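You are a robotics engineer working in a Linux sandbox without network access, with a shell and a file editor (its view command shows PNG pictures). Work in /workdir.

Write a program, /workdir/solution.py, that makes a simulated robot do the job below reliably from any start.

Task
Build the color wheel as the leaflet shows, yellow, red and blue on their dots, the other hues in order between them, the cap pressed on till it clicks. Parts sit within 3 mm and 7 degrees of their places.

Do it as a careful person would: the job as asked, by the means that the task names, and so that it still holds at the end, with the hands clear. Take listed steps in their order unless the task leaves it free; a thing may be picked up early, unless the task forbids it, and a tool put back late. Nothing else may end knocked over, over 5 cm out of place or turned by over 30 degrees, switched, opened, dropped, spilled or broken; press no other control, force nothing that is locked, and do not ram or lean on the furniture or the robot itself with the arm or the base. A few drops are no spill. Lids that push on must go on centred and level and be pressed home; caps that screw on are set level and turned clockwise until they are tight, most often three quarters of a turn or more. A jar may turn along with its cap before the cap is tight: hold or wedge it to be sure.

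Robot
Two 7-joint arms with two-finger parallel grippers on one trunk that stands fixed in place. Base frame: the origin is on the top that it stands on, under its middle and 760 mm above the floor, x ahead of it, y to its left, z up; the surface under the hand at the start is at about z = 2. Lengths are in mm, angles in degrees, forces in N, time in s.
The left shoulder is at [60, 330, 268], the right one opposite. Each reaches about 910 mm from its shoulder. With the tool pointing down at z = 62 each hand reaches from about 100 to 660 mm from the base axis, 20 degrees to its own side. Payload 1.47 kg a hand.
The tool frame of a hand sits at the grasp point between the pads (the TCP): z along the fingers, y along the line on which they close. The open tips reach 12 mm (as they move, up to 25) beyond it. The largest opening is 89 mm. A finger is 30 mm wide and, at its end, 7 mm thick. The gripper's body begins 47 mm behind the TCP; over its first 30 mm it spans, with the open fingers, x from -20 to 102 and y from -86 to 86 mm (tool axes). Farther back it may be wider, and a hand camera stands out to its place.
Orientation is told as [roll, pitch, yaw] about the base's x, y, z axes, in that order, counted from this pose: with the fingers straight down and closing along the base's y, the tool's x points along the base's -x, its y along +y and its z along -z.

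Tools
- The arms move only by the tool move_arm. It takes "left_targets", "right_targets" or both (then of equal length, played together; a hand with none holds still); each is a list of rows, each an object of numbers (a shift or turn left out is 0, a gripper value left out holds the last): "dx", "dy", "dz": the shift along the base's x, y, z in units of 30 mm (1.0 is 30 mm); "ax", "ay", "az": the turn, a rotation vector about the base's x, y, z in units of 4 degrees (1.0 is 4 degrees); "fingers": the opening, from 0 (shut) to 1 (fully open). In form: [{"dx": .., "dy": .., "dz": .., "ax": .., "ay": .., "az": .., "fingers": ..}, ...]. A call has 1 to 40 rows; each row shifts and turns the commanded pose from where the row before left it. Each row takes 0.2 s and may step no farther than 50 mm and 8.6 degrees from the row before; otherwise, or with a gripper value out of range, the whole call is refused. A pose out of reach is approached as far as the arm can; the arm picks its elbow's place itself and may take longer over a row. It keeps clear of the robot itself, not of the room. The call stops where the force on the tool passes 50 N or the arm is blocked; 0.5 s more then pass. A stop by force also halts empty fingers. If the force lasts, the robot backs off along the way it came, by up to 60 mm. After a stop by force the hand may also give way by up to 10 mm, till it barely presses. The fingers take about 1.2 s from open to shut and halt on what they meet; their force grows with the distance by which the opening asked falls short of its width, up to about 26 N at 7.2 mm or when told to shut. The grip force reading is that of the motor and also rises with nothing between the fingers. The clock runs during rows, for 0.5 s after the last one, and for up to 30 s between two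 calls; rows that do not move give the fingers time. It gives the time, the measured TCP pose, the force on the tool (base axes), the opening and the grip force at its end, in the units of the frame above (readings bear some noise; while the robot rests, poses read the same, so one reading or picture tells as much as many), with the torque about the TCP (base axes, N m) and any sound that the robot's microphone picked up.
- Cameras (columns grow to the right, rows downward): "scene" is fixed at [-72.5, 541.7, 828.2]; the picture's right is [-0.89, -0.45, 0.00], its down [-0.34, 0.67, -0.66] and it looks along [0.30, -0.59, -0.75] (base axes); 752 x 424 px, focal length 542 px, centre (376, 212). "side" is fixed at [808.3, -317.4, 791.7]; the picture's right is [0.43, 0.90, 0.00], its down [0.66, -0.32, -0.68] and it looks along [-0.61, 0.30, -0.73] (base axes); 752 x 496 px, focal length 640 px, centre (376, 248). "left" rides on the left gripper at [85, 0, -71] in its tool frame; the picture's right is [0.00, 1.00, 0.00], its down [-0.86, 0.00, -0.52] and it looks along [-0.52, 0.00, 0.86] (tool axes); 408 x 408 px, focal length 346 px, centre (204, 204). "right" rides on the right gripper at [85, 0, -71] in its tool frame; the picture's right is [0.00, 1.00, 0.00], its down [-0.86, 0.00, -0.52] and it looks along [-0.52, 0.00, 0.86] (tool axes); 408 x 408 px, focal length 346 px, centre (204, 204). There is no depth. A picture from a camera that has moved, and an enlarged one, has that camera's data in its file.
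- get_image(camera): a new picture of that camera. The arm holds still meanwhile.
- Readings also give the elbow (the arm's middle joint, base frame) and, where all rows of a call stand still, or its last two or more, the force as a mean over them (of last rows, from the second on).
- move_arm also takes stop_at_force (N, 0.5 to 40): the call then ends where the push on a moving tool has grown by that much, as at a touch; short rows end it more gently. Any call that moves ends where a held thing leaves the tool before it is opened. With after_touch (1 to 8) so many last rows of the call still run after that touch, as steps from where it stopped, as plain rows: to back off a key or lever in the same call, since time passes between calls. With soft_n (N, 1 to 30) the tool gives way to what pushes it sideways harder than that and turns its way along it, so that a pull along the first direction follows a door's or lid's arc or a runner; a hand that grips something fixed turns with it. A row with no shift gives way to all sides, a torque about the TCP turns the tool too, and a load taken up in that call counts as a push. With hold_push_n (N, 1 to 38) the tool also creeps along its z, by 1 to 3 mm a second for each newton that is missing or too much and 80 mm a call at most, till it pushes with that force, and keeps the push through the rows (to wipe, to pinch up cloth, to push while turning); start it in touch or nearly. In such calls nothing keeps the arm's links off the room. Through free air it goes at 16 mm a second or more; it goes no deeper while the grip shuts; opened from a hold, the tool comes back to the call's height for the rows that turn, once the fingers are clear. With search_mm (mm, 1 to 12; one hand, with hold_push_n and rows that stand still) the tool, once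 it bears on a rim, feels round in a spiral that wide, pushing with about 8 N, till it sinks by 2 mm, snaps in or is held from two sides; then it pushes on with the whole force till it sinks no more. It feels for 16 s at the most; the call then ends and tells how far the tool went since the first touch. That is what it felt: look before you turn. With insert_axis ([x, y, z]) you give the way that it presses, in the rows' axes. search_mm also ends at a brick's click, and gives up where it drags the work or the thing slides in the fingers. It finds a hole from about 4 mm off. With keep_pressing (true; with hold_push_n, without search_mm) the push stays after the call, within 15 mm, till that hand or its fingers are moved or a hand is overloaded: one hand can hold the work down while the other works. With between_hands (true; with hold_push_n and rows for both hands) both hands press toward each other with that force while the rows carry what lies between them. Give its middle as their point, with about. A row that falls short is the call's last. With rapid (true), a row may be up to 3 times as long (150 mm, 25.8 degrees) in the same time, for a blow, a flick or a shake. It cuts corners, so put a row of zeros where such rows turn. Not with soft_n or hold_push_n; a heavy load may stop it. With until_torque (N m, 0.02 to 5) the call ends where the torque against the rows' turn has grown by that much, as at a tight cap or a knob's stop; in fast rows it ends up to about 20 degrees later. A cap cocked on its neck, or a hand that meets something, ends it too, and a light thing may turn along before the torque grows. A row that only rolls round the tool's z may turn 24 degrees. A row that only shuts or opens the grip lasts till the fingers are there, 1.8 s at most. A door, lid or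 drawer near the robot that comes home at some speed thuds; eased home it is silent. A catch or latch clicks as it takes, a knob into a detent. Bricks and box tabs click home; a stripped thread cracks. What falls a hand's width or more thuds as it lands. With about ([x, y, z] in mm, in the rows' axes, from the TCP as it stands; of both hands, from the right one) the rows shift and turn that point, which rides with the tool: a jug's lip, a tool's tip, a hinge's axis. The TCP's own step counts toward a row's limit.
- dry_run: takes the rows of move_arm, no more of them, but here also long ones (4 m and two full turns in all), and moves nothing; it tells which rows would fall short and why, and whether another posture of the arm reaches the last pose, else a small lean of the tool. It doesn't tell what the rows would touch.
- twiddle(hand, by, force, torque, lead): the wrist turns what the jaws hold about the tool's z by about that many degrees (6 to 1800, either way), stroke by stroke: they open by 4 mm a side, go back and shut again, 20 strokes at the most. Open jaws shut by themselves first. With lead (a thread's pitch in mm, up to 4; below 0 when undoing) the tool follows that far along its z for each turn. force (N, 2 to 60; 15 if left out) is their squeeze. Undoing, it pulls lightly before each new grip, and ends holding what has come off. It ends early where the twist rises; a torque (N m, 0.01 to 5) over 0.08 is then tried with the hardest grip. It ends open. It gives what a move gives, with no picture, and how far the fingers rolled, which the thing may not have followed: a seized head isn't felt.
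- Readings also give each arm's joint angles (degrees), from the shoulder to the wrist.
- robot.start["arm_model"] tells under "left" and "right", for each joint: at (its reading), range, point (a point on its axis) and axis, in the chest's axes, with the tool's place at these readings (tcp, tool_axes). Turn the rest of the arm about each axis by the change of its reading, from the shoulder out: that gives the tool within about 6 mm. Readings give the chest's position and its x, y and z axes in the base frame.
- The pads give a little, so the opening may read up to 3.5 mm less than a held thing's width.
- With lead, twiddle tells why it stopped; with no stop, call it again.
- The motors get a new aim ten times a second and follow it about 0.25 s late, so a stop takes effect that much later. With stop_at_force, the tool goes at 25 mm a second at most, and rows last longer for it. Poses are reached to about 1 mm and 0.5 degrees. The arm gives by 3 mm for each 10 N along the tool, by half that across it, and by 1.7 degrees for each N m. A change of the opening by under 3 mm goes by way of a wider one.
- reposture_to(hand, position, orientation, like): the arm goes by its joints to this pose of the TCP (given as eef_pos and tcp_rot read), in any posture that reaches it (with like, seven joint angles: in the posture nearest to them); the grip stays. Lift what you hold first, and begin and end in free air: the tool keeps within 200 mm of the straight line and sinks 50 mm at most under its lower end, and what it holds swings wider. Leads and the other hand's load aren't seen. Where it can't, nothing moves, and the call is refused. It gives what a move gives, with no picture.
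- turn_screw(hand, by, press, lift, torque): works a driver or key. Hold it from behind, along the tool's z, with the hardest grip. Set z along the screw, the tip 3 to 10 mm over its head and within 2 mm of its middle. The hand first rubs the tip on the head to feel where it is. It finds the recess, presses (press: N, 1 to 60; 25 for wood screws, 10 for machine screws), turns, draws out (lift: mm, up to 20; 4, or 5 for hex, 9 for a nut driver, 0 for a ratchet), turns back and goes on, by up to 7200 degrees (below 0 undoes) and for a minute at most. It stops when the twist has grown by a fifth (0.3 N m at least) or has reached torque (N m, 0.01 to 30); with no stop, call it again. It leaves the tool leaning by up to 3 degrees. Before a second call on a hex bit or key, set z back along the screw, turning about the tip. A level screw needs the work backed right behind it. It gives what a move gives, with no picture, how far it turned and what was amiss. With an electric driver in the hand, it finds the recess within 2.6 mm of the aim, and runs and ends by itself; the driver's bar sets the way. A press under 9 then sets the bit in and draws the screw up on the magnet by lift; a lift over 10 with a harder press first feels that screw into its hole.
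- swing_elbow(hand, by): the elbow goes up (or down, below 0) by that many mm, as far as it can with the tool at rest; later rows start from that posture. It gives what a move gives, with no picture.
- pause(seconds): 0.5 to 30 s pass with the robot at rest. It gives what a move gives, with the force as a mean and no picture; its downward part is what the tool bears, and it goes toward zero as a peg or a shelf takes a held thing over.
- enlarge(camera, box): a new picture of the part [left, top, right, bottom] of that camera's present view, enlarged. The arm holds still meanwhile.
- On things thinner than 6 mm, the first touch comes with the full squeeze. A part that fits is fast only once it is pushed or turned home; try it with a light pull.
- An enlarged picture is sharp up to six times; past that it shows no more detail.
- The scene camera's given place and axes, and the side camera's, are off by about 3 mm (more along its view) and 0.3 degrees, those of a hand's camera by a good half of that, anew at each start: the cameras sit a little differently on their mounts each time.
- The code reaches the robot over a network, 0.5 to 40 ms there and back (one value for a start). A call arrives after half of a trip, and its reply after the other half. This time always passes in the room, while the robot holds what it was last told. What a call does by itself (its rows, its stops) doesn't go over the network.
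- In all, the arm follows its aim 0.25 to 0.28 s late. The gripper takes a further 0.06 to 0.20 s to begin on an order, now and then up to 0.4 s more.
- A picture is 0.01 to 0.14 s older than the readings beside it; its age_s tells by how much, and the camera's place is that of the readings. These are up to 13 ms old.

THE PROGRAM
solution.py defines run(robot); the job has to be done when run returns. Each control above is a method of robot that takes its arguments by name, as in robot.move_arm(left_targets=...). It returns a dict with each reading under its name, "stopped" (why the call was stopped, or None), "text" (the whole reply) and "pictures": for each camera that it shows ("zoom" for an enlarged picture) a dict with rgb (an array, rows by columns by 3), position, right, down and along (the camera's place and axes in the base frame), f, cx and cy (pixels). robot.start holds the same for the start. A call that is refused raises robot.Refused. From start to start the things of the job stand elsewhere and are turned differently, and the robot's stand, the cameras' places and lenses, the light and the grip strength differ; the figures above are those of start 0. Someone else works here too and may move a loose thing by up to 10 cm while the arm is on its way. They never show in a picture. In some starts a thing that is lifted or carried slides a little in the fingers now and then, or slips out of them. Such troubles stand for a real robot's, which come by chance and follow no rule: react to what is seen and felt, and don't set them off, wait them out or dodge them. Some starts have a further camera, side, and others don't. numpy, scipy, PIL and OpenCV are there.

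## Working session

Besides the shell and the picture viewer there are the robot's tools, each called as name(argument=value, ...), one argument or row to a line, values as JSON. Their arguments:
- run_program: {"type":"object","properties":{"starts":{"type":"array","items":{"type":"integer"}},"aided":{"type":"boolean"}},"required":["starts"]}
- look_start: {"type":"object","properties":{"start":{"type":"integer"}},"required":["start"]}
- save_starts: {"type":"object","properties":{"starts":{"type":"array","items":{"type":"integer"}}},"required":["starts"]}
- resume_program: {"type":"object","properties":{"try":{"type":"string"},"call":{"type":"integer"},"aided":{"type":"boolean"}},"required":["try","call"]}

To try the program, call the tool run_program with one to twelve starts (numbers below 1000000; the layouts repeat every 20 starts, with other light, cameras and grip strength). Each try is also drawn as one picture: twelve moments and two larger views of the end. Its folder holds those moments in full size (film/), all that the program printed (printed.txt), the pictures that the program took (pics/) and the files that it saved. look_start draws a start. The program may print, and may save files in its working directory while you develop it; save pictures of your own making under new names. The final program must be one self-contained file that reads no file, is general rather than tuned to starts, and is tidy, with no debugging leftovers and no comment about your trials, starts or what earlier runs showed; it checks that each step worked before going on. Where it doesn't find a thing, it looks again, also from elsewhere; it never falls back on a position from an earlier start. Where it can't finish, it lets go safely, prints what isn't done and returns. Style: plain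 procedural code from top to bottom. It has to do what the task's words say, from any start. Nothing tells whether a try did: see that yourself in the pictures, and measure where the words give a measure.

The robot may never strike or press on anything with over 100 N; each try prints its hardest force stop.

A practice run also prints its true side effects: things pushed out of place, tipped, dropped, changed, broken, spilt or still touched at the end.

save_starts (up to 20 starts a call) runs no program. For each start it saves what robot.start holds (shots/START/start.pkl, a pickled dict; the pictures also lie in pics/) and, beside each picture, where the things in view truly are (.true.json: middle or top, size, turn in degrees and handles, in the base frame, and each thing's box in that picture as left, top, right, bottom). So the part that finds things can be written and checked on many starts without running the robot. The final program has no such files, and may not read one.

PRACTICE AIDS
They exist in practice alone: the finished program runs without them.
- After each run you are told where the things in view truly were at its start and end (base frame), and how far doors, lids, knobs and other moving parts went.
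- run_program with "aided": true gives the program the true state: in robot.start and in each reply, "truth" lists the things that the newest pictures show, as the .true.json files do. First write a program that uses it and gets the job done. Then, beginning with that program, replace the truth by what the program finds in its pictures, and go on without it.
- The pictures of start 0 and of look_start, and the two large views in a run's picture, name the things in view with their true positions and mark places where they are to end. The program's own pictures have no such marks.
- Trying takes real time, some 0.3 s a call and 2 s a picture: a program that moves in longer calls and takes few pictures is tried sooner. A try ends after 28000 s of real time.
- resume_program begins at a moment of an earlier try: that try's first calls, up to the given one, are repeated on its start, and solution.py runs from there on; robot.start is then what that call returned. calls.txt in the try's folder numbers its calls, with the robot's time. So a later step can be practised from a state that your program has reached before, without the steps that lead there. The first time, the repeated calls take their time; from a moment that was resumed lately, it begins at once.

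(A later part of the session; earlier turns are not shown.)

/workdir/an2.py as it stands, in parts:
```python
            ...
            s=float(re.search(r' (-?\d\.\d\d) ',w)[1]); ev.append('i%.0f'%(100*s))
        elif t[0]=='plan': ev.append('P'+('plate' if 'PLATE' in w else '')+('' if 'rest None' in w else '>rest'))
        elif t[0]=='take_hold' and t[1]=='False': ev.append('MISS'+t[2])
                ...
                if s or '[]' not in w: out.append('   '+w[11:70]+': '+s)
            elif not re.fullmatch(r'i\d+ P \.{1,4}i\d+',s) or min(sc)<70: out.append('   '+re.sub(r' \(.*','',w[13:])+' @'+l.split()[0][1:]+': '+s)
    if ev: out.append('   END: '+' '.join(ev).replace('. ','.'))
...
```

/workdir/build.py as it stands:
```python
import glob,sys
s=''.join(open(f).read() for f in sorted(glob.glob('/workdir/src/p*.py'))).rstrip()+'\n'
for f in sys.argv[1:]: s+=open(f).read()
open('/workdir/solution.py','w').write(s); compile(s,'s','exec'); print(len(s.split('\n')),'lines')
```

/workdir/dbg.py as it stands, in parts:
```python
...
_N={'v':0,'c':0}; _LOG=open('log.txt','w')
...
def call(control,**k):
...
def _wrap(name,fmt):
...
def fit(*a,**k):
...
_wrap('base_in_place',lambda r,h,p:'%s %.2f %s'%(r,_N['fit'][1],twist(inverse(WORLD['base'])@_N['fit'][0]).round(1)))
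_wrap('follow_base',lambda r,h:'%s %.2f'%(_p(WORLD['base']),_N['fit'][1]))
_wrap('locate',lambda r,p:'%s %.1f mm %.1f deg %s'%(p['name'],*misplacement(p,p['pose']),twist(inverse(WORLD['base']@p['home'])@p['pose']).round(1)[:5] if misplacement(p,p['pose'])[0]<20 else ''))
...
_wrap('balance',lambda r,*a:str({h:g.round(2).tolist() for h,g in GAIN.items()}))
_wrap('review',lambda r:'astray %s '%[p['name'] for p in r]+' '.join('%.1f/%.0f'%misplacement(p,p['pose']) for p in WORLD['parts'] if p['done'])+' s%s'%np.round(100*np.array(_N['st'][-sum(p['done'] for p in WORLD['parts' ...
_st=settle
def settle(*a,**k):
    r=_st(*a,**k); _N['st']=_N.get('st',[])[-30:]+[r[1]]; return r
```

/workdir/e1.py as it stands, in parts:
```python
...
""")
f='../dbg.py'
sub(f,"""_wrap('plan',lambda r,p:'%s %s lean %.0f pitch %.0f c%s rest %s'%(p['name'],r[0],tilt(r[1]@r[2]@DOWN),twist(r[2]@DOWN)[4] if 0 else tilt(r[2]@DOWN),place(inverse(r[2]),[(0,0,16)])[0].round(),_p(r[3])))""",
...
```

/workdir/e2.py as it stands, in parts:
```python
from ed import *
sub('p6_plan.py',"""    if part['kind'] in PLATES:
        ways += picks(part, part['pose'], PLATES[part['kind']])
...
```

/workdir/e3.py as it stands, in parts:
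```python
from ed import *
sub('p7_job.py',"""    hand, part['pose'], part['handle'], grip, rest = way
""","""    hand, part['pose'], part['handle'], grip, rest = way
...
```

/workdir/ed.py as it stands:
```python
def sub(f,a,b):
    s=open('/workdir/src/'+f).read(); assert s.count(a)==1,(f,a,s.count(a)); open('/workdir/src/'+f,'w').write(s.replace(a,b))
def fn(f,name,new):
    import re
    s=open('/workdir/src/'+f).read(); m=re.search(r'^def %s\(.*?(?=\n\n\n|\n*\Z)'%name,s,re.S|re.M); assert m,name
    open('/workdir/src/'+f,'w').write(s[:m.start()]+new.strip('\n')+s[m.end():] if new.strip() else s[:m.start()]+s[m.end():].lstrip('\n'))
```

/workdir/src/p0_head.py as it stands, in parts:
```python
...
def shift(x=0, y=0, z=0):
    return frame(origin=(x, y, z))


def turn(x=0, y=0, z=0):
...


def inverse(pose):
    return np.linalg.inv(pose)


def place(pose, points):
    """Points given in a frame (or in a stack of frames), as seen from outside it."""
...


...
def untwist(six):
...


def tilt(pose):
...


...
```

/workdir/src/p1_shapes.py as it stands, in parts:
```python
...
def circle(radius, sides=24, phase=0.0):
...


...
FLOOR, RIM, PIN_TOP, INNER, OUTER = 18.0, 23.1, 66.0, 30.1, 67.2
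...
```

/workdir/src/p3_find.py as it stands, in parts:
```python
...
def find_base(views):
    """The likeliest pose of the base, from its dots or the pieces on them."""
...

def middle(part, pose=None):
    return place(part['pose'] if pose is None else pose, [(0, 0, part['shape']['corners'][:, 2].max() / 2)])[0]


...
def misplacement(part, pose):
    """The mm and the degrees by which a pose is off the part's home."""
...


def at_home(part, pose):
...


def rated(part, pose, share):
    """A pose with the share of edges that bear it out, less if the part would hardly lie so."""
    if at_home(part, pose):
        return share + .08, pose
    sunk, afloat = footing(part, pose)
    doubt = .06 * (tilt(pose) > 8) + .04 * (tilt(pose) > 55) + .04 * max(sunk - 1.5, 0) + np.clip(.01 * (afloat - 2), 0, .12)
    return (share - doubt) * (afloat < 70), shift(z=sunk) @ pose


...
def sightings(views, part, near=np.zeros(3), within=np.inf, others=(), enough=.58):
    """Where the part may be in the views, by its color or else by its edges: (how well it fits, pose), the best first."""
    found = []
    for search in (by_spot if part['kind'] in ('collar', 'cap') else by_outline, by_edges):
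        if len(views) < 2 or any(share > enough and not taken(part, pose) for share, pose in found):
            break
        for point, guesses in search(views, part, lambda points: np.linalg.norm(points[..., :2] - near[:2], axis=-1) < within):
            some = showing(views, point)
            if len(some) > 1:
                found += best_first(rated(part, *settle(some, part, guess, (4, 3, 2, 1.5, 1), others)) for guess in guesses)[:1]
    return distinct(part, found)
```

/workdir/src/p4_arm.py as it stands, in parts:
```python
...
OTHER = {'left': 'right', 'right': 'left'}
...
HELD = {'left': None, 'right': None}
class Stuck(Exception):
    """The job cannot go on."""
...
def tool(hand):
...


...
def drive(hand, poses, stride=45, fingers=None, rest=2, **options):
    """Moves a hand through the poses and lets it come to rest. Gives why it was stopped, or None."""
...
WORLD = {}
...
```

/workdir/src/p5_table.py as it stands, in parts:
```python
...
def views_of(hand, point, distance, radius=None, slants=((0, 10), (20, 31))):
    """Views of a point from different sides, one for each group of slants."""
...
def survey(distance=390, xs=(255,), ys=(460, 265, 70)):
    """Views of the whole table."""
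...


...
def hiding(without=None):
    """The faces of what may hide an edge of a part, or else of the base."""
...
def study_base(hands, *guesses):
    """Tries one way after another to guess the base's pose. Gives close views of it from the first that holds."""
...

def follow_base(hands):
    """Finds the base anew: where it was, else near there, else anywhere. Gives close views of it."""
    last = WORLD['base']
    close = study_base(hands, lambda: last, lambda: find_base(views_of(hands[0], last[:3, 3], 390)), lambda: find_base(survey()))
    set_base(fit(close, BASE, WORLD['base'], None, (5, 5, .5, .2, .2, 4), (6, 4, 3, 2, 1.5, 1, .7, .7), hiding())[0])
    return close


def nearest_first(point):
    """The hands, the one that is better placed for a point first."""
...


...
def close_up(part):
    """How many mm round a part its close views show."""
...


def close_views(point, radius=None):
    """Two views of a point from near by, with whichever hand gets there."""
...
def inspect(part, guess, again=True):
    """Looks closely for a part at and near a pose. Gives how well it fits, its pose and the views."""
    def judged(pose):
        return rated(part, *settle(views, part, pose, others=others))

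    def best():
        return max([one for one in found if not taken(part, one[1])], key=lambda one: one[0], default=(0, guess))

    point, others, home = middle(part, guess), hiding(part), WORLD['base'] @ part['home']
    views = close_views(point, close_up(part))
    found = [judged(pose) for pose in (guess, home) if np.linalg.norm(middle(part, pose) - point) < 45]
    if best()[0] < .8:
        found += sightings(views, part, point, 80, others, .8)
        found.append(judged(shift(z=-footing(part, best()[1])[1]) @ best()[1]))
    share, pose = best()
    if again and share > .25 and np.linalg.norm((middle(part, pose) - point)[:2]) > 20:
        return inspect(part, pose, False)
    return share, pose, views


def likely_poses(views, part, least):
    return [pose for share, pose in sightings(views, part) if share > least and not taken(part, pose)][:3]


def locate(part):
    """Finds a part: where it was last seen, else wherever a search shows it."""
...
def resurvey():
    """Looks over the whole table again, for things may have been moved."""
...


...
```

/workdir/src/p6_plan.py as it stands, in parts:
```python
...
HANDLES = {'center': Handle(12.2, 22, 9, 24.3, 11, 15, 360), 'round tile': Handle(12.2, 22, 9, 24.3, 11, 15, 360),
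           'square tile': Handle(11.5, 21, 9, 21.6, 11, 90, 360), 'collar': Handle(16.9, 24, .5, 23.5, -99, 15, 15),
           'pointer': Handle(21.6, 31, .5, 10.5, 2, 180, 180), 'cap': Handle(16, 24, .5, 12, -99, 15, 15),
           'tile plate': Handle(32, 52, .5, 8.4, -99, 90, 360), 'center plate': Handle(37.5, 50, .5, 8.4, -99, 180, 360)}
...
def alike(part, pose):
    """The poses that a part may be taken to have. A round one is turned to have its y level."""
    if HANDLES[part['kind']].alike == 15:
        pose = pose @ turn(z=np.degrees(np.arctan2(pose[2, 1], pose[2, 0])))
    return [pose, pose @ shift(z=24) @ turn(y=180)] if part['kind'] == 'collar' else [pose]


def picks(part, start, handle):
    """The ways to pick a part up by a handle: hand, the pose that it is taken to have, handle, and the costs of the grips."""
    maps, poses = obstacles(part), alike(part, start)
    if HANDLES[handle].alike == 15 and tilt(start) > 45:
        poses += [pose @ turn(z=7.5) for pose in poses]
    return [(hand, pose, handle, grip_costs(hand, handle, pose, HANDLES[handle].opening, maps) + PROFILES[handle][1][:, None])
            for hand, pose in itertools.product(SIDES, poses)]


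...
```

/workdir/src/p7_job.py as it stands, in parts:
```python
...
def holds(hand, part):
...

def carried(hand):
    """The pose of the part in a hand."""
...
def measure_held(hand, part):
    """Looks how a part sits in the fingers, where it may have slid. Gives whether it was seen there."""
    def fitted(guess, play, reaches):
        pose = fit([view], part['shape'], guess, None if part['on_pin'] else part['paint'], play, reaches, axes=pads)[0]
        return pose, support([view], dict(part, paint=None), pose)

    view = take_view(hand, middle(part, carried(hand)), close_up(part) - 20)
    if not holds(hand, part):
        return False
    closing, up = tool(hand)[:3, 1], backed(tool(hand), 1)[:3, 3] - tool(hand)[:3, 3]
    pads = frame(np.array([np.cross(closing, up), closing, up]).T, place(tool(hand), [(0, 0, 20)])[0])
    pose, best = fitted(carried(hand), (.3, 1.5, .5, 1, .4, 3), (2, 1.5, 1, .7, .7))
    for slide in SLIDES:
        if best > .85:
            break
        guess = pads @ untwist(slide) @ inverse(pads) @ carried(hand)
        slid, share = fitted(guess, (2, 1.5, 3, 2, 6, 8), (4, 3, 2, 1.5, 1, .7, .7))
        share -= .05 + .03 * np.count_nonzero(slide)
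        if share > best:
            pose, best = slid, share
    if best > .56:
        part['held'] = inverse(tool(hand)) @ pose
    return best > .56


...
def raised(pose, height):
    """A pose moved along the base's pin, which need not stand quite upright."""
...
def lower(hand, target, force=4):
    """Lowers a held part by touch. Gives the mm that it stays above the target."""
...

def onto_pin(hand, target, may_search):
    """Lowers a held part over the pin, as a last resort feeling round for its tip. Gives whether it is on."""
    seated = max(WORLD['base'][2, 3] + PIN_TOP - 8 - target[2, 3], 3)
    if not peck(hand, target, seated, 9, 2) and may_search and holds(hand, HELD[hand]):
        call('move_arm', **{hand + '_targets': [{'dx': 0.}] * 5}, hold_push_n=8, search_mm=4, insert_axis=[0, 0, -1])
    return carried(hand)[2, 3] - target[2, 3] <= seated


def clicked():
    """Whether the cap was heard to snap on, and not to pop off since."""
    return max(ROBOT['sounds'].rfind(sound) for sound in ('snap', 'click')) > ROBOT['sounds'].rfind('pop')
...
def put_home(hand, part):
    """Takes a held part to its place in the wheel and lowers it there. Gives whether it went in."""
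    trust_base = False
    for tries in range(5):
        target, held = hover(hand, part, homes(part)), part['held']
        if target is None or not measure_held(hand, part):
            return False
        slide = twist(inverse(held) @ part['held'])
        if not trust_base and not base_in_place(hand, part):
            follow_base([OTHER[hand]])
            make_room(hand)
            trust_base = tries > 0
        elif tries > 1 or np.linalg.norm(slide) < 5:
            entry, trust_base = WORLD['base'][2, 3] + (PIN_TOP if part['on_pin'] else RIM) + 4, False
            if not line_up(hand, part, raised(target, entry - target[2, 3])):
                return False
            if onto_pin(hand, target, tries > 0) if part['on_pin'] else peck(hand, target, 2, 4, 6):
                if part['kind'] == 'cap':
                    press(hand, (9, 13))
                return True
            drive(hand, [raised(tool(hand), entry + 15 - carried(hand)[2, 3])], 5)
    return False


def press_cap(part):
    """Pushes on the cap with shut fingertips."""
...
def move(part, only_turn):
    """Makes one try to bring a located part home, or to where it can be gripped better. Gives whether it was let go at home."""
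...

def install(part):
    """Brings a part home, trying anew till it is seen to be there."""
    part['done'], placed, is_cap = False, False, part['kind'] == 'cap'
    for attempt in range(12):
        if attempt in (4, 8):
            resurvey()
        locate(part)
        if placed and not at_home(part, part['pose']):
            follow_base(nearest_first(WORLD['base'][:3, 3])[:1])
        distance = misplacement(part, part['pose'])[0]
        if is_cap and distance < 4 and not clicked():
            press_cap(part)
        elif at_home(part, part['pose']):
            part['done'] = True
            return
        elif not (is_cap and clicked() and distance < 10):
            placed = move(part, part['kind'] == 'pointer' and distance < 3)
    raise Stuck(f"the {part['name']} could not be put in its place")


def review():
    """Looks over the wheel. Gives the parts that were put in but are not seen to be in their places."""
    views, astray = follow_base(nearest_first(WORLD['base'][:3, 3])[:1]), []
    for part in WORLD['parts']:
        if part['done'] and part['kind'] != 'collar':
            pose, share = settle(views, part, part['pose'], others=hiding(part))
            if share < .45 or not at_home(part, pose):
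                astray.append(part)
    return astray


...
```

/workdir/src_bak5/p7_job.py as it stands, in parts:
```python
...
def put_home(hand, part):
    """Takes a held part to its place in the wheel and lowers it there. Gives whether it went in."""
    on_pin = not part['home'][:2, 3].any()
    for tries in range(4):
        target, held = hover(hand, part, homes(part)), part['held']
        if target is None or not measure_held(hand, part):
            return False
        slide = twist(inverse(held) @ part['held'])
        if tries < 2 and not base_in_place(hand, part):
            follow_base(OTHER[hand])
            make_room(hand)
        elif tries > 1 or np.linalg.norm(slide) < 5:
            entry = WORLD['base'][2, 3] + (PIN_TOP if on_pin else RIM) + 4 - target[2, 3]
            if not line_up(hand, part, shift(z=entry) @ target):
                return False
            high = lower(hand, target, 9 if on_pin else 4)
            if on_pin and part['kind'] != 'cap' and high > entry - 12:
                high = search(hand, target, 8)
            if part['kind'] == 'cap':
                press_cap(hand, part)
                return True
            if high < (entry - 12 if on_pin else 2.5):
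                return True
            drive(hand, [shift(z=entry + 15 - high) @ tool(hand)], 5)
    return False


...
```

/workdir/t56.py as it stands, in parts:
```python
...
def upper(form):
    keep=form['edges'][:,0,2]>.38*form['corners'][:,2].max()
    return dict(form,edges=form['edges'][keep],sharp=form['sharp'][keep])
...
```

```bash
cd /workdir; cat > e4.py <<'EOF'
from ed import *
sub('p3_find.py','''    return (share - doubt) * (afloat < 70), shift(z=sunk) @ pose
''','''    tried = sum(np.linalg.norm((failed[:3, 3] - middle(part, pose))[:2]) < 20 for _, failed in WORLD['failed'])
    return (share - doubt - .1 * min(tried, 2)) * (afloat < 70), shift(z=sunk) @ pose
''')
sub('p3_find.py','"""A pose with the share of edges that bear it out, less if the part would hardly lie so."""','"""A pose with the share of edges that bear it out; less if the part would hardly lie so, or a grip failed there."""')
sub('p5_table.py','''    found = [judged(pose) for pose in (guess, home) if np.linalg.norm(middle(part, pose) - point) < 45]
''','''    on_base = [home @ turn(z=yaw) for yaw in (range(0, 180, 6) if part['kind'] == 'pointer' else [0])]
    found = [judged(pose) for pose in [guess] + on_base if np.linalg.norm(middle(part, pose) - point) < 45]
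''')
sub('p5_table.py','''def likely_poses(''','''def stands_home(views, part):
    """Whether the views show a part's knob, or its top, right in its place. Goes by bare edges, as glare spoils colors."""
    form, others = part['shape'], hiding(part)
    pose = fit(views, form, WORLD['base'] @ part['home'], None, (.5, .5, .3, .3, .3, 1.5), (1.5, 1, .7), others)[0]
    upper = form['edges'][:, 0, 2] > .45 * form['corners'][:, 2].max()
    stands = fit(views, dict(form, edges=form['edges'][upper], sharp=form['sharp'][upper]), pose, None, [.01] * 6, (1,), others)[1] > .45
    if stands:
        part.update(pose=pose, views=views)
    return stands


def confirm(part):
    """Looks whether a part is at home, if need be after finding the base anew."""
    def seen():
        return stands_home(close_views(middle(part, WORLD['base'] @ part['home']), close_up(part)), part)

    return seen() or bool(follow_base()) and seen()


def likely_poses(''')
sub('p5_table.py','''def follow_base(hands):
    """Finds the base anew: where it was, else near there, else anywhere. Gives close views of it."""
    last = WORLD['base']
    close = study_base(hands, lambda: last, lambda: find_base(views_of(hands[0], last[:3, 3], 390)), lambda: find_base(survey()))
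''','''def follow_base(hand=None):
    """Finds the base anew: where it was, else near there, else anywhere. Gives close views of it."""
    last = WORLD['base']
    hand = hand or nearest_first(last[:3, 3])[0]
    close = study_base([hand], lambda: last, lambda: find_base(views_of(hand, last[:3, 3], 390)), lambda: find_base(survey()))
''')
sub('p5_table.py',"    follow_base(nearest_first(WORLD['base'][:3, 3])[:1])\n","    follow_base()\n")
sub('p7_job.py',"follow_base([OTHER[hand]])","follow_base(OTHER[hand])")
fn('p7_job.py','install','''
def install(part):
    """Brings a part home, trying anew till it is seen to be there."""
    placed, part['done'], is_cap = part['done'], False, part['kind'] == 'cap'
    for attempt in range(12):
        if not (placed and confirm(part)):
            if attempt in (4, 8):
                resurvey()
            locate(part)
        distance = misplacement(part, part['pose'])[0]
        if is_cap and distance < 4 and not clicked():
            press_cap(part)
        elif at_home(part, part['pose']):
            part['done'] = True
            return
        elif not (is_cap and clicked() and distance < 10):
            placed = move(part, part['kind'] == 'pointer' and distance < 6)
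    raise Stuck(f"the {part['name']} could not be put in its place")
''')
fn('p7_job.py','review','''
def review():
    """Looks over the wheel. Gives the parts that were put in but are not seen to be in their places."""
    views = follow_base()
    return [part for part in WORLD['parts'] if part['done'] and part['kind'] != 'collar' and not stands_home(views, part)]
''')
fn('p7_job.py','peck','''
def peck(hand, target, seated, force, times, spread):
    """Lowers a held part; where it meets an edge, lifts it a little and aims ever farther round. Gives whether it got so near."""
    high = lower(hand, target, force)
    for count in range(times):
        if high > seated and holds(hand, HELD[hand]):
            aim = shift(*circle(spread * np.sqrt(count), 1, 137.5 * count)[0]) @ raised(target, high + 3.5)
            drive(hand, [raised(tool(hand), 2.5), aim @ inverse(HELD[hand]['held'])], 2, rest=1)
            high = lower(hand, target, force)
    return high <= seated
''')
fn('p7_job.py','onto_pin','''
def onto_pin(hand, target, may_search):
    """Lowers a held part over the pin, as a last resort feeling round for its tip. Gives whether it is on."""
    part, seated = HELD[hand], max(WORLD['base'][2, 3] + PIN_TOP - 8 - target[2, 3], 3)
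    if not peck(hand, target, seated, 9, 5, 1.2) and may_search and holds(hand, part):
        call('move_arm', **{hand + '_targets': [{'dx': 0.}] * 5}, hold_push_n=8, search_mm=4, insert_axis=[0, 0, -1])
    if part['kind'] == 'pointer' and 3 < carried(hand)[2, 3] - target[2, 3] <= seated:
        peck(hand, target, 3, 9, 1, 0)
    return carried(hand)[2, 3] - target[2, 3] <= seated
''')
sub('p7_job.py',"peck(hand, target, 2, 4, 6)","peck(hand, target, 2, 4, 8, .4)")
sub('p7_job.py','''        if best > .85:
            break
        guess = pads @ untwist(slide) @ inverse(pads) @ carried(hand)
        slid, share = fitted(guess, (2, 1.5, 3, 2, 6, 8), (4, 3, 2, 1.5, 1, .7, .7))
        share -= .05 + .03 * np.count_nonzero(slide)
        if share > best:
            pose, best = slid, share
''','''        if best <= .85 and not (slide[5] and is_round(part)):
            guess = pads @ untwist(slide) @ inverse(pads) @ carried(hand)
            slid, share = fitted(guess, (2, 1.5, 3, 2, 6, 8), (4, 3, 2, 1.5, 1, .7, .7))
            share -= .05 + .03 * np.count_nonzero(slide)
            if share > best:
                pose, best = slid, share
''')
sub('p3_find.py','''def middle(part''','''def is_round(part):
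    return part['kind'] in ('collar', 'cap')


def middle(part''')
sub('p3_find.py',"by_spot if part['kind'] in ('collar', 'cap') else by_outline","by_spot if is_round(part) else by_outline")
sub('p6_plan.py',"    if HANDLES[part['kind']].alike == 15:\n","    if is_round(part):\n")
sub('p6_plan.py',"    if HANDLES[handle].alike == 15 and tilt(start) > 45:","    if is_round(part) and tilt(start) > 45:")
sub('../dbg.py',"_wrap('follow_base',lambda r,h:","_wrap('follow_base',lambda r,*h:")
sub('../dbg.py',"""_wrap('review',lambda r:'astray %s '%[p['name'] for p in r]+' '.join('%.1f/%.0f'%misplacement(p,p['pose']) for p in WORLD['parts'] if p['done'])+' s%s'%np.round(100*np.array(_N['st'][-sum(p['done'] for p in WORLD['parts']):])).astype(int))
_st=settle
def settle(*a,**k):
    r=_st(*a,**k); _N['st']=_N.get('st',[])[-30:]+[r[1]]; return r""","""_wrap('review',lambda r:'astray %s '%[p['name'] for p in r])
_wrap('stands_home',lambda r,v,p:'%s %.2f %s v%s %s'%(r,_N['fit'][1],p['name'],[x['id'] for x in v],np.round(misplacement(p,_N['fit'][0]),1)) if len(v)<3 or _N['fit'][1]<.5 else None)""")
EOF
python e4.py && python build.py dbg.py; cat src/p4_arm.py
```

```text
1755 lines
# ---------------------------------------------------------------- the arms

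DOWN = frame(np.diag([-1., 1., -1.]))
TURNS = np.array([turn(z=angle) for angle in range(0, 360, 15)])
SIDES = {'left': 1, 'right': -1}
OTHER = {'left': 'right', 'right': 'left'}
ROBOT = {}
HELD = {'left': None, 'right': None}


class Stuck(Exception):
    """The job cannot go on."""


def call(control, **arguments):
    """Uses one of the robot's controls and keeps its readings and what was heard."""
    reply = getattr(ROBOT['link'], control)(**arguments)
    if 'left_eef_pos' in reply:
        ROBOT['now'] = reply
    if reply.get('heard'):
        ROBOT['sounds'] += f" {reply['heard']}"
    return reply


def reading(hand, name):
    return np.array(ROBOT['now'][f'{hand}_{name}'], float)


def tool(hand):
    axes = Rotation.from_euler('xyz', reading(hand, 'tcp_rot'), degrees=True).as_matrix()
    return frame(axes, reading(hand, 'eef_pos')) @ DOWN


def shoulder(hand):
    return ROBOT['chest'] + ROBOT['arms'][hand]['point'][0]


def forward(hand, angles):
    """Tool poses, joint points and joint axes for rows of joint angles."""
    arm = ROBOT['arms'][hand]
    axes, origin = np.tile(np.eye(3), (len(angles), 1, 1)), np.tile(ROBOT['chest'], (len(angles), 1))
    points, pivots = [], []
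    for point, axis, change in zip(np.array(arm['point']), unit(np.array(arm['axis'])), (angles - arm['at']).T):
        points.append(axes @ point + origin)
        pivots.append(axes @ axis)
        axes = axes @ Rotation.from_rotvec(change[:, None] * axis, degrees=True).as_matrix()
        origin = points[-1] - axes @ point
    poses = np.tile(np.eye(4), (len(angles), 1, 1))
    poses[:, :3, :3], poses[:, :3, 3] = axes @ np.array(arm['tool_axes']).T, axes @ arm['tcp'] + origin
    return poses, np.stack(points, 1), np.stack(pivots, 1)


def column_gap(hand, poses):
    """For each tool pose, the mm that are left before the hand is too near to either arm's column."""
    body = place(poses, [(0, 0, 0), (0, 0, -20), (0, 0, -100), (0, 0, -245), (85, 0, -75)])[..., :2]
    own, other = (np.linalg.norm(body - shoulder(one)[:2], axis=2) for one in (hand, OTHER[hand]))
    return np.minimum(own - (103, 114, 130, 140, 100), (other - (110, 125, 190, 200, 140)) / 2).min(1)


def postures(hand, poses):
    """Joint angles for tool poses, with the elbow up, and the degrees left before the arm is cramped."""
    wrist = poses[:, :3, 3] - 245 * poses[:, :3, 2] - shoulder(hand)
    angles = np.tile([0., -10, 0, 135, 0, 55, 0], (len(poses), 1))
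    angles[:, 0] = np.degrees(np.arctan2(wrist[:, 1], wrist[:, 0])) * np.sign(ROBOT['arms'][hand]['axis'][0][2])
    reached, _, pivots = forward(hand, angles)
    have, want = reached[:, :3, 0], poses[:, :3, 0]
    angles[:, 6] = np.degrees(np.arctan2((np.cross(have, want) * pivots[:, 6]).sum(1), (have * want).sum(1)))
    free = [0, 1, 3, 4, 5, 6]
    for _ in range(12):
        reached, points, pivots = forward(hand, angles)
        swing = Rotation.from_matrix(poses[:, :3, :3] @ reached[:, :3, :3].transpose(0, 2, 1)).as_rotvec()
        miss = np.c_[poses[:, :3, 3] - reached[:, :3, 3], 200 * swing]
        rates = np.concatenate([np.cross(pivots, reached[:, None, :3, 3] - points), 200 * pivots], 2)[:, free]
        step = np.degrees(np.linalg.solve(rates @ rates.transpose(0, 2, 1) + 30 * np.eye(6), rates @ miss[..., None]))[..., 0]
        angles[:, free] += step * np.minimum(1, 25 / (np.abs(step).max(1, keepdims=True) + 1e-9))
    angles[:, 6] = (angles[:, 6] + 180) % 360 - 180
    least, most = np.array([(-110, 110), (-80, 100), (-99, 99), (40, 180), (-100, 100), (15, 150), (-170, 170)]).T
    slack = np.c_[angles - least, most - angles, column_gap(hand, poses)].min(1)
    return angles, np.where(np.linalg.norm(miss, axis=1) < 1, slack, -99)


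def rows_along(start, poses, stride=45, swing=8.3, fingers=None):
    """The rows of move_arm that lead through the poses."""
    rows = []
    for pose in poses:
        move = pose[:3, 3] - start[:3, 3]
        spin = Rotation.from_matrix(pose[:3, :3] @ start[:3, :3].T).as_rotvec(degrees=True)
        count = int(max(np.linalg.norm(move) / stride, np.linalg.norm(spin) / swing)) + 1
        rows += [dict(zip(('dx', 'dy', 'dz', 'ax', 'ay', 'az'), map(float, np.r_[move / 30, spin / 4] / count)))] * count
        start = pose
    return rows if fingers is None else [dict(row, fingers=fingers / 89) for row in rows]


def drive(hand, poses, stride=45, fingers=None, rest=2, **options):
    """Moves a hand through the poses and lets it come to rest. Gives why it was stopped, or None."""
    rows = rows_along(tool(hand), poses, stride, fingers=fingers) + [{'dx': 0.}] * rest
    for first in range(0, len(rows), 40):
        stopped = call('move_arm', **{hand + '_targets': rows[first:first + 40]}, **options)['stopped']
        if stopped:
            return stopped
    return None


def set_fingers(hand, width):
    call('move_arm', **{hand + '_targets': [{'fingers': width / 89}, {'dx': 0.}]})
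    return float(reading(hand, 'width'))


def take_view(hand, target=None, radius=None):
    """A picture from a hand's camera, if asked enlarged round a point."""
    if target is None:
        picture = call('get_image', camera=hand)['pictures'][hand]
    else:
        whole = ROBOT['link'].start['pictures'][hand]
        x, y, depth = place(inverse(tool(hand) @ MOUNT[hand]), [target])[0]
        size = whole['rgb'].shape[0]
        half = int(np.clip(radius * whole['f'] / depth, size / 10, size / 2))
        u, v = np.clip(whole['f'] * np.array([x, y]) / depth + (whole['cx'], whole['cy']), half, size - half).astype(int).tolist()
        picture = call('enlarge', camera=hand, box=[u - half, v - half, u + half, v + half])['pictures']['zoom']
    return make_view(picture, hand, tool(hand), float(reading(hand, 'width')))


# ---------------------------------------------------------------- keeping clear of things

CELL, MAP_CORNER, MAP_SIZE = 1.5, np.array([-150., -900.]), (640, 1200)
CLUTTER, LOOSE = 27, 45
WORLD = {}


def map_cells():
    return MAP_CORNER + CELL * np.stack(np.indices(MAP_SIZE), -1)


def cell_of(points):
    index = np.clip(np.round((points[..., :2] - MAP_CORNER) / CELL).astype(int), 0, np.array(MAP_SIZE) - 1)
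    return index[..., 0], index[..., 1]


def stamp(heights, corners):
    """Raises a height map to the top of a convex solid."""
    planes = faces(corners)
    (i0, i1), (j0, j1) = cell_of(np.array([corners.min(0), corners.max(0)]))
    cells = MAP_CORNER + CELL * (np.stack(np.indices((i1 - i0 + 1, j1 - j0 + 1)), -1) + (i0, j0))
    z = -(cells @ planes[:, :2].T + planes[:, 3]) / np.where(planes[:, 2] == 0, 1e-6, planes[:, 2])
    top, bottom = z[..., planes[:, 2] >= 0].min(-1), z[..., planes[:, 2] < 0].max(-1)
    patch = heights[i0:i1 + 1, j0:j1 + 1]
    patch[:] = np.maximum(patch, np.where(top >= bottom, top, 0))


def bare_room():
    """The height map before anything is seen: the table, and the robot's own columns."""
    heights, cells = np.full(MAP_SIZE, TABLE, np.float32), map_cells()
    heights[np.linalg.norm(cells, axis=2) < 75] = 900
    for hand in SIDES:
        distance = np.linalg.norm(cells - shoulder(hand)[:2], axis=2)
        heights[distance < 80], heights[distance < 60] = 15, 380
    return heights


def obstacles(without=None, brush=3):
    """Height maps of all that is known but one part: as it is for the fingers, widened for the rest of the hand."""
    heights = WORLD['room'].copy()
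    if without is not None and without['pose'] is not None:
        heights[(heights == CLUTTER) & (np.linalg.norm(map_cells() - middle(without)[:2], axis=2) < 50)] = TABLE
    if WORLD['base'] is not None:
        for corners in [BASE_BODY] + BASE['solids']:
            stamp(heights, place(WORLD['base'], corners))
    for part in WORLD['parts']:
        if part is not without and part['pose'] is not None:
            for corners in part['shape']['solids']:
                stamp(heights, place(part['pose'], corners))
    return [cv2.dilate(heights, disc(n)) for n in (brush, brush + 10)]


def shell(xs, ys, zs, spacing):
    """Points all over a box."""
    lines = [np.linspace(a, b, int(np.ceil(abs(b - a) / spacing)) + 1) for a, b in (xs, ys, zs)]
    points = np.array(list(itertools.product(*lines)))
    return points[((points == points.min(0)) | (points == points.max(0))).any(1)]


BULK = np.concatenate([shell((-37, 37), (-53, 53), (-160, -45), 16), shell((72, 111), (-15, 15), (-97, -64), 14),
                       shell((35, 80), (-15, 15), (-125, -90), 16), shell((-60, -33), (-22, 22), (-118, -80), 16),
                       solid(circle(46, 12), *[(z, 0) for z in range(-300, -160, 20)])])


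def finger_points(width):
    tip, half = fingertip(width), width / 2
    one = np.concatenate([shell((-15.5, 15.5), (half, half + 7), (tip - 21, tip), 4),
                          shell((-10, 10), (half + 7, half + 13), (tip - 40, tip - 12), 6),
                          shell((-14, 14), (half, half + 50), (-55, tip - 40), 7)])
    return np.concatenate([one, one * (1, -1, 1)])


def clearance(maps, poses, width, load=None):
    """For each tool pose, the least height of the hand and its load above the maps."""
    def above(heights, points):
        placed = (place(some, points) for some in np.array_split(poses, len(poses) // 200 + 1))
        return np.concatenate([(some[..., 2] - heights[cell_of(some)]).min(1) for some in placed])

    gap = np.minimum(above(maps[0], finger_points(width)), above(maps[1], BULK) - 6)
    return gap if load is None else np.minimum(gap, above(maps[0], load))


def forearm_clearance(maps, hand, angles):
    points = forward(hand, angles)[1]
    line = points[:, 3:4] + np.linspace(0, 1, 8)[:, None] * (points[:, 5:6] - points[:, 3:4])
    line = line[:, :, None] + 60 * np.array([(0, 0, -1), (.7, 0, -.7), (1, 0, 0)])
    heights = maps[1][cell_of(line)]
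    return (line[..., 2] - np.where(heights > 370, 0, heights)).min((1, 2))


def swing(hand, first, last):
    """The joint angles and tool poses on the way from one posture to another, and the straight line beside it."""
    part = np.linspace(0, 1, int((np.abs(last - first) * (3, 3, 2, 3, 2, 2, 1)).max() / 8) + 2)[:, None]
    angles = first + part * (last - first)
    poses = forward(hand, angles)[0]
    return angles, poses, poses[0, :3, 3] + part * (poses[-1, :3, 3] - poses[0, :3, 3])


def route(hand, goal, maps, width, load):
    """Postures that lead freely to a tool pose, as low and as few as may be; None if there are none."""
    def free(first, last):
        angles, poses, straight = swing(hand, first, last)
        return (np.linalg.norm(poses[:, :3, 3] - straight, axis=1).max() < 110
                and poses[:, 2, 3].min() > straight[:, 2].min() - 25
                and clearance(maps, poses, width, load).min() >= margin and forearm_clearance(maps, hand, angles).min() > 0)

    now, end = reading(hand, 'joint angles'), postures(hand, goal[None])[0][0]
    _, swung, straight = swing(hand, now, end)
    margin = min(8, clearance(maps, swung[[0, -1]], width, load).min() - 2)
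    for lift, bend in itertools.product((0, 25, 60, 120, 200, 280), (.5, 0, 1)):
        poses = swung.copy()
        poses[:, :3, 3] = straight + (bend, bend, 0) * (swung[:, :3, 3] - straight)
        poses[:, 2, 3] = np.maximum(poses[:, 2, 3], straight[:, 2].min() + lift)
        angles, slack = postures(hand, poses[np.linspace(0, len(poses) - 1, 9).round().astype(int)])
        left, way = list(angles[slack > -3]) + [end], [now]
        while left:
            reached = next((i for i in reversed(range(len(left))) if free(way[-1], left[i])), None)
            if reached is None:
                break
            way, left = way + [left[reached]], left[reached + 1:]
        if not left:
            return way[1:]
    return None


def follow(hand, goal):
    """Takes a hand, with what it holds, to a pose by a free way. Gives whether it got there."""
    part, maps = HELD[hand], [np.maximum(heights, LOOSE) for heights in obstacles()]
    way = route(hand, goal, maps, float(reading(hand, 'width')), part and place(part['held'], part['shape']['corners']))
    if way is None:
        return False
    for angles, pose in zip(way, [*forward(hand, np.array(way))[0][:-1], goal]):
        orientation = Rotation.from_matrix((pose @ DOWN)[:3, :3]).as_euler('xyz', degrees=True)
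        try:
            if call('reposture_to', hand=hand, position=pose[:3, 3].tolist(), orientation=orientation.tolist(),
                    like=angles.tolist())['stopped']:
                return False
        except ROBOT['link'].Refused:
            return False
    drive(hand, [], rest=1)
    off = twist(inverse(goal) @ tool(hand))
    return np.linalg.norm(off[:3]) < 6 and np.linalg.norm(off[3:]) < 3


def upright(hand, spot, roll):
    """The pose at a spot in which the hand points down with about this angle of its last joint."""
    poses = shift(*spot) @ TURNS @ DOWN
    return poses[np.abs(postures(hand, poses)[0][:, 6] - np.clip(roll, -140, 140)).argmin()]


def travel(hand, goal, fingers=None):
    """Takes a hand to a pose, if need be by way of a roomy spot to turn in. Gives whether it got there."""
    if fingers and not HELD[hand] and abs(fingers - reading(hand, 'width')) > 2:
        set_fingers(hand, fingers)
    if follow(hand, goal):
        return True
    rolls = reading(hand, 'joint angles')[6], postures(hand, goal[None])[0][0, 6]
    return all(follow(hand, pose) for pose in [upright(hand, (240, 70 * SIDES[hand], 230), roll) for roll in rolls] + [goal])


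def park(hand):
    """Lifts a hand and takes it out to its own side, clear of the work and of the other arm."""
    spot = shoulder(hand) * (1, 1, 0) + (180, 290 * SIDES[hand], 400)
    rolls = np.clip(reading(hand, 'joint angles')[6], -100, 100), 0
    return np.linalg.norm(tool(hand)[:3, 3] - spot) < 20 or any(travel(hand, upright(hand, spot, roll)) for roll in rolls)


def make_room(hand):
    if not park(OTHER[hand]):
        raise Stuck('the other arm could not be moved out of the way')


def look(hand, point, distance, unlike=(), radius=None, slants=(0, 15, 31, 45)):
    """A view of a point, from a side that differs from the views given; None if there is no such place."""
    poses = np.array([turn(z=yaw) @ turn(y=31.2 - slant) @ DOWN for yaw in range(0, 360, 15) for slant in slants])
    sight = (poses @ MOUNT[hand])[:, :3, 2]
    poses[:, :3, 3] = point - distance * sight - (poses @ MOUNT[hand])[:, :3, 3]
    make_room(hand)
    maps = obstacles()
    angles, slack = postures(hand, poses)
    cost = np.abs(angles - reading(hand, 'joint angles')) @ (1, 1, 0, 1, 1, 1, .4) + 4 * np.maximum(25 - slack, 0)
    for view in unlike:
        apart = np.degrees(np.arccos(np.clip(sight @ unit(point - camera(view)[:3, 3]), -1, 1)))
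        cost += 12 * np.maximum(35 - apart, 0)
    cost[(slack < 5) | (clearance(maps, poses, 89) < 25)] = np.inf
    for _ in range(3):
        index = cost.argmin()
        if np.isfinite(cost[index]) and travel(hand, poses[index], 89):
            return take_view(hand, point if radius else None, radius)
        cost[poses[:, :3, 0] @ poses[index, :3, 0] > .6] = np.inf
    return None
```

```bash
cd /workdir; sed -i 's/>.38\*form/>.45*form/' t56.py; OMP_NUM_THREADS=1 python t56.py | head -18 | cut -c1-110; cp -r src src_bak9
```

```text
blue center piece    upper [59 62 65]/77 :   -   | review [41 44 51]/67 : 14/30 | off 0.7 0.7
red center piece     upper [59 62 72]/78 : 13/16 | review [40 45 49]/69 : 14/27 | off 1.2 0.6
yellow center piece  upper [45 57 63]/78 : 15/36 | review [33 40 42]/66 : 12/21 | off 1.0 0.9
blue tile            upper [71 72 72]/84 : 17/31 | review [63 63 64]/76 : 19/37 | off 0.9 0.7
red tile             upper [47 53 55]/85 : 15/22 | review [36 62 62]/75 : 16/25 | off 0.9 0.8
yellow tile          upper [72 75 80]/87 : 13/27 | review [64 65 65]/79 : 18/29 | off 1.2 0.7
green tile           upper [69 73 80]/87 : 13/13 | review [58 63 64]/74 : 16/26 | off 1.0 1.1
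violet tile          upper [43 72 74]/83 : 10/14 | review [53 55 61]/75 : 17/25 | off 1.0 1.2
orange tile          upper [63 69 72]/87 : 15/18 | review [47 58 58]/74 : 17/34 | off 0.9 0.8
lime tile            upper [69 70 70]/79 : 24/45 | review [52 56 57]/69 : 19/27 | off 0.8 0.7
teal tile            upper [42 68 69]/78 : 19/34 | review [48 50 50]/65 : 21/31 | off 0.9 0.9
indigo tile          upper [60 63 69]/78 : 20/38 | review [43 43 49]/65 : 14/33 | off 0.9 1.0
magenta tile         upper [61 65 66]/78 : 16/39 | review [43 45 49]/67 : 19/28 | off 1.1 0.8
vermilion tile       upper [67 67 69]/76 : 20/45 | review [46 46 51]/68 : 21/36 | off 1.1 0.9
amber tile           upper [65 70 72]/76 : 20/42 | review [36 49 51]/67 : 16/35 | off 0.8 1.5
collar               upper [13 17 73]/81 : 24/53 | review [41 42 57]/72 : 20/38 | off 0.7 0.2
pointer              upper [22 32 73]/80 : 19/24 | review [52 54 61]/74 : 15/19 | off 1.3 0.5
cap                  upper [71 71 72]/81 : 29/38 | review [63 65 66]/75 : 19/33 | off 1.0 0.2
```

```bash
cd /workdir; python - <<'EOF'
from ed import *
sub('p5_table.py',"(1,), others)[1] > .45","(1,), others)[1] > .5")
sub('../an2.py',"        elif t[0]=='plan':","        elif t[0]=='stands_home': ev.append(('h%.0f' if t[1]=='True' else 'NOTHOME%.0f')%(100*float(t[2])))\n        elif t[0]=='plan':")
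sub('../an2.py',r"r'i\d+ P \.{1,4}i\d+'",r"r'i\d+ P \.{1,4}h\d+|h\d+'")
sub('../an2.py',"or min(sc)<70","or min(sc+[99])<66")
EOF
python build.py dbg.py; rm -rf runs/024_start*/v*.pkl.bak
```

```text
1755 lines
```

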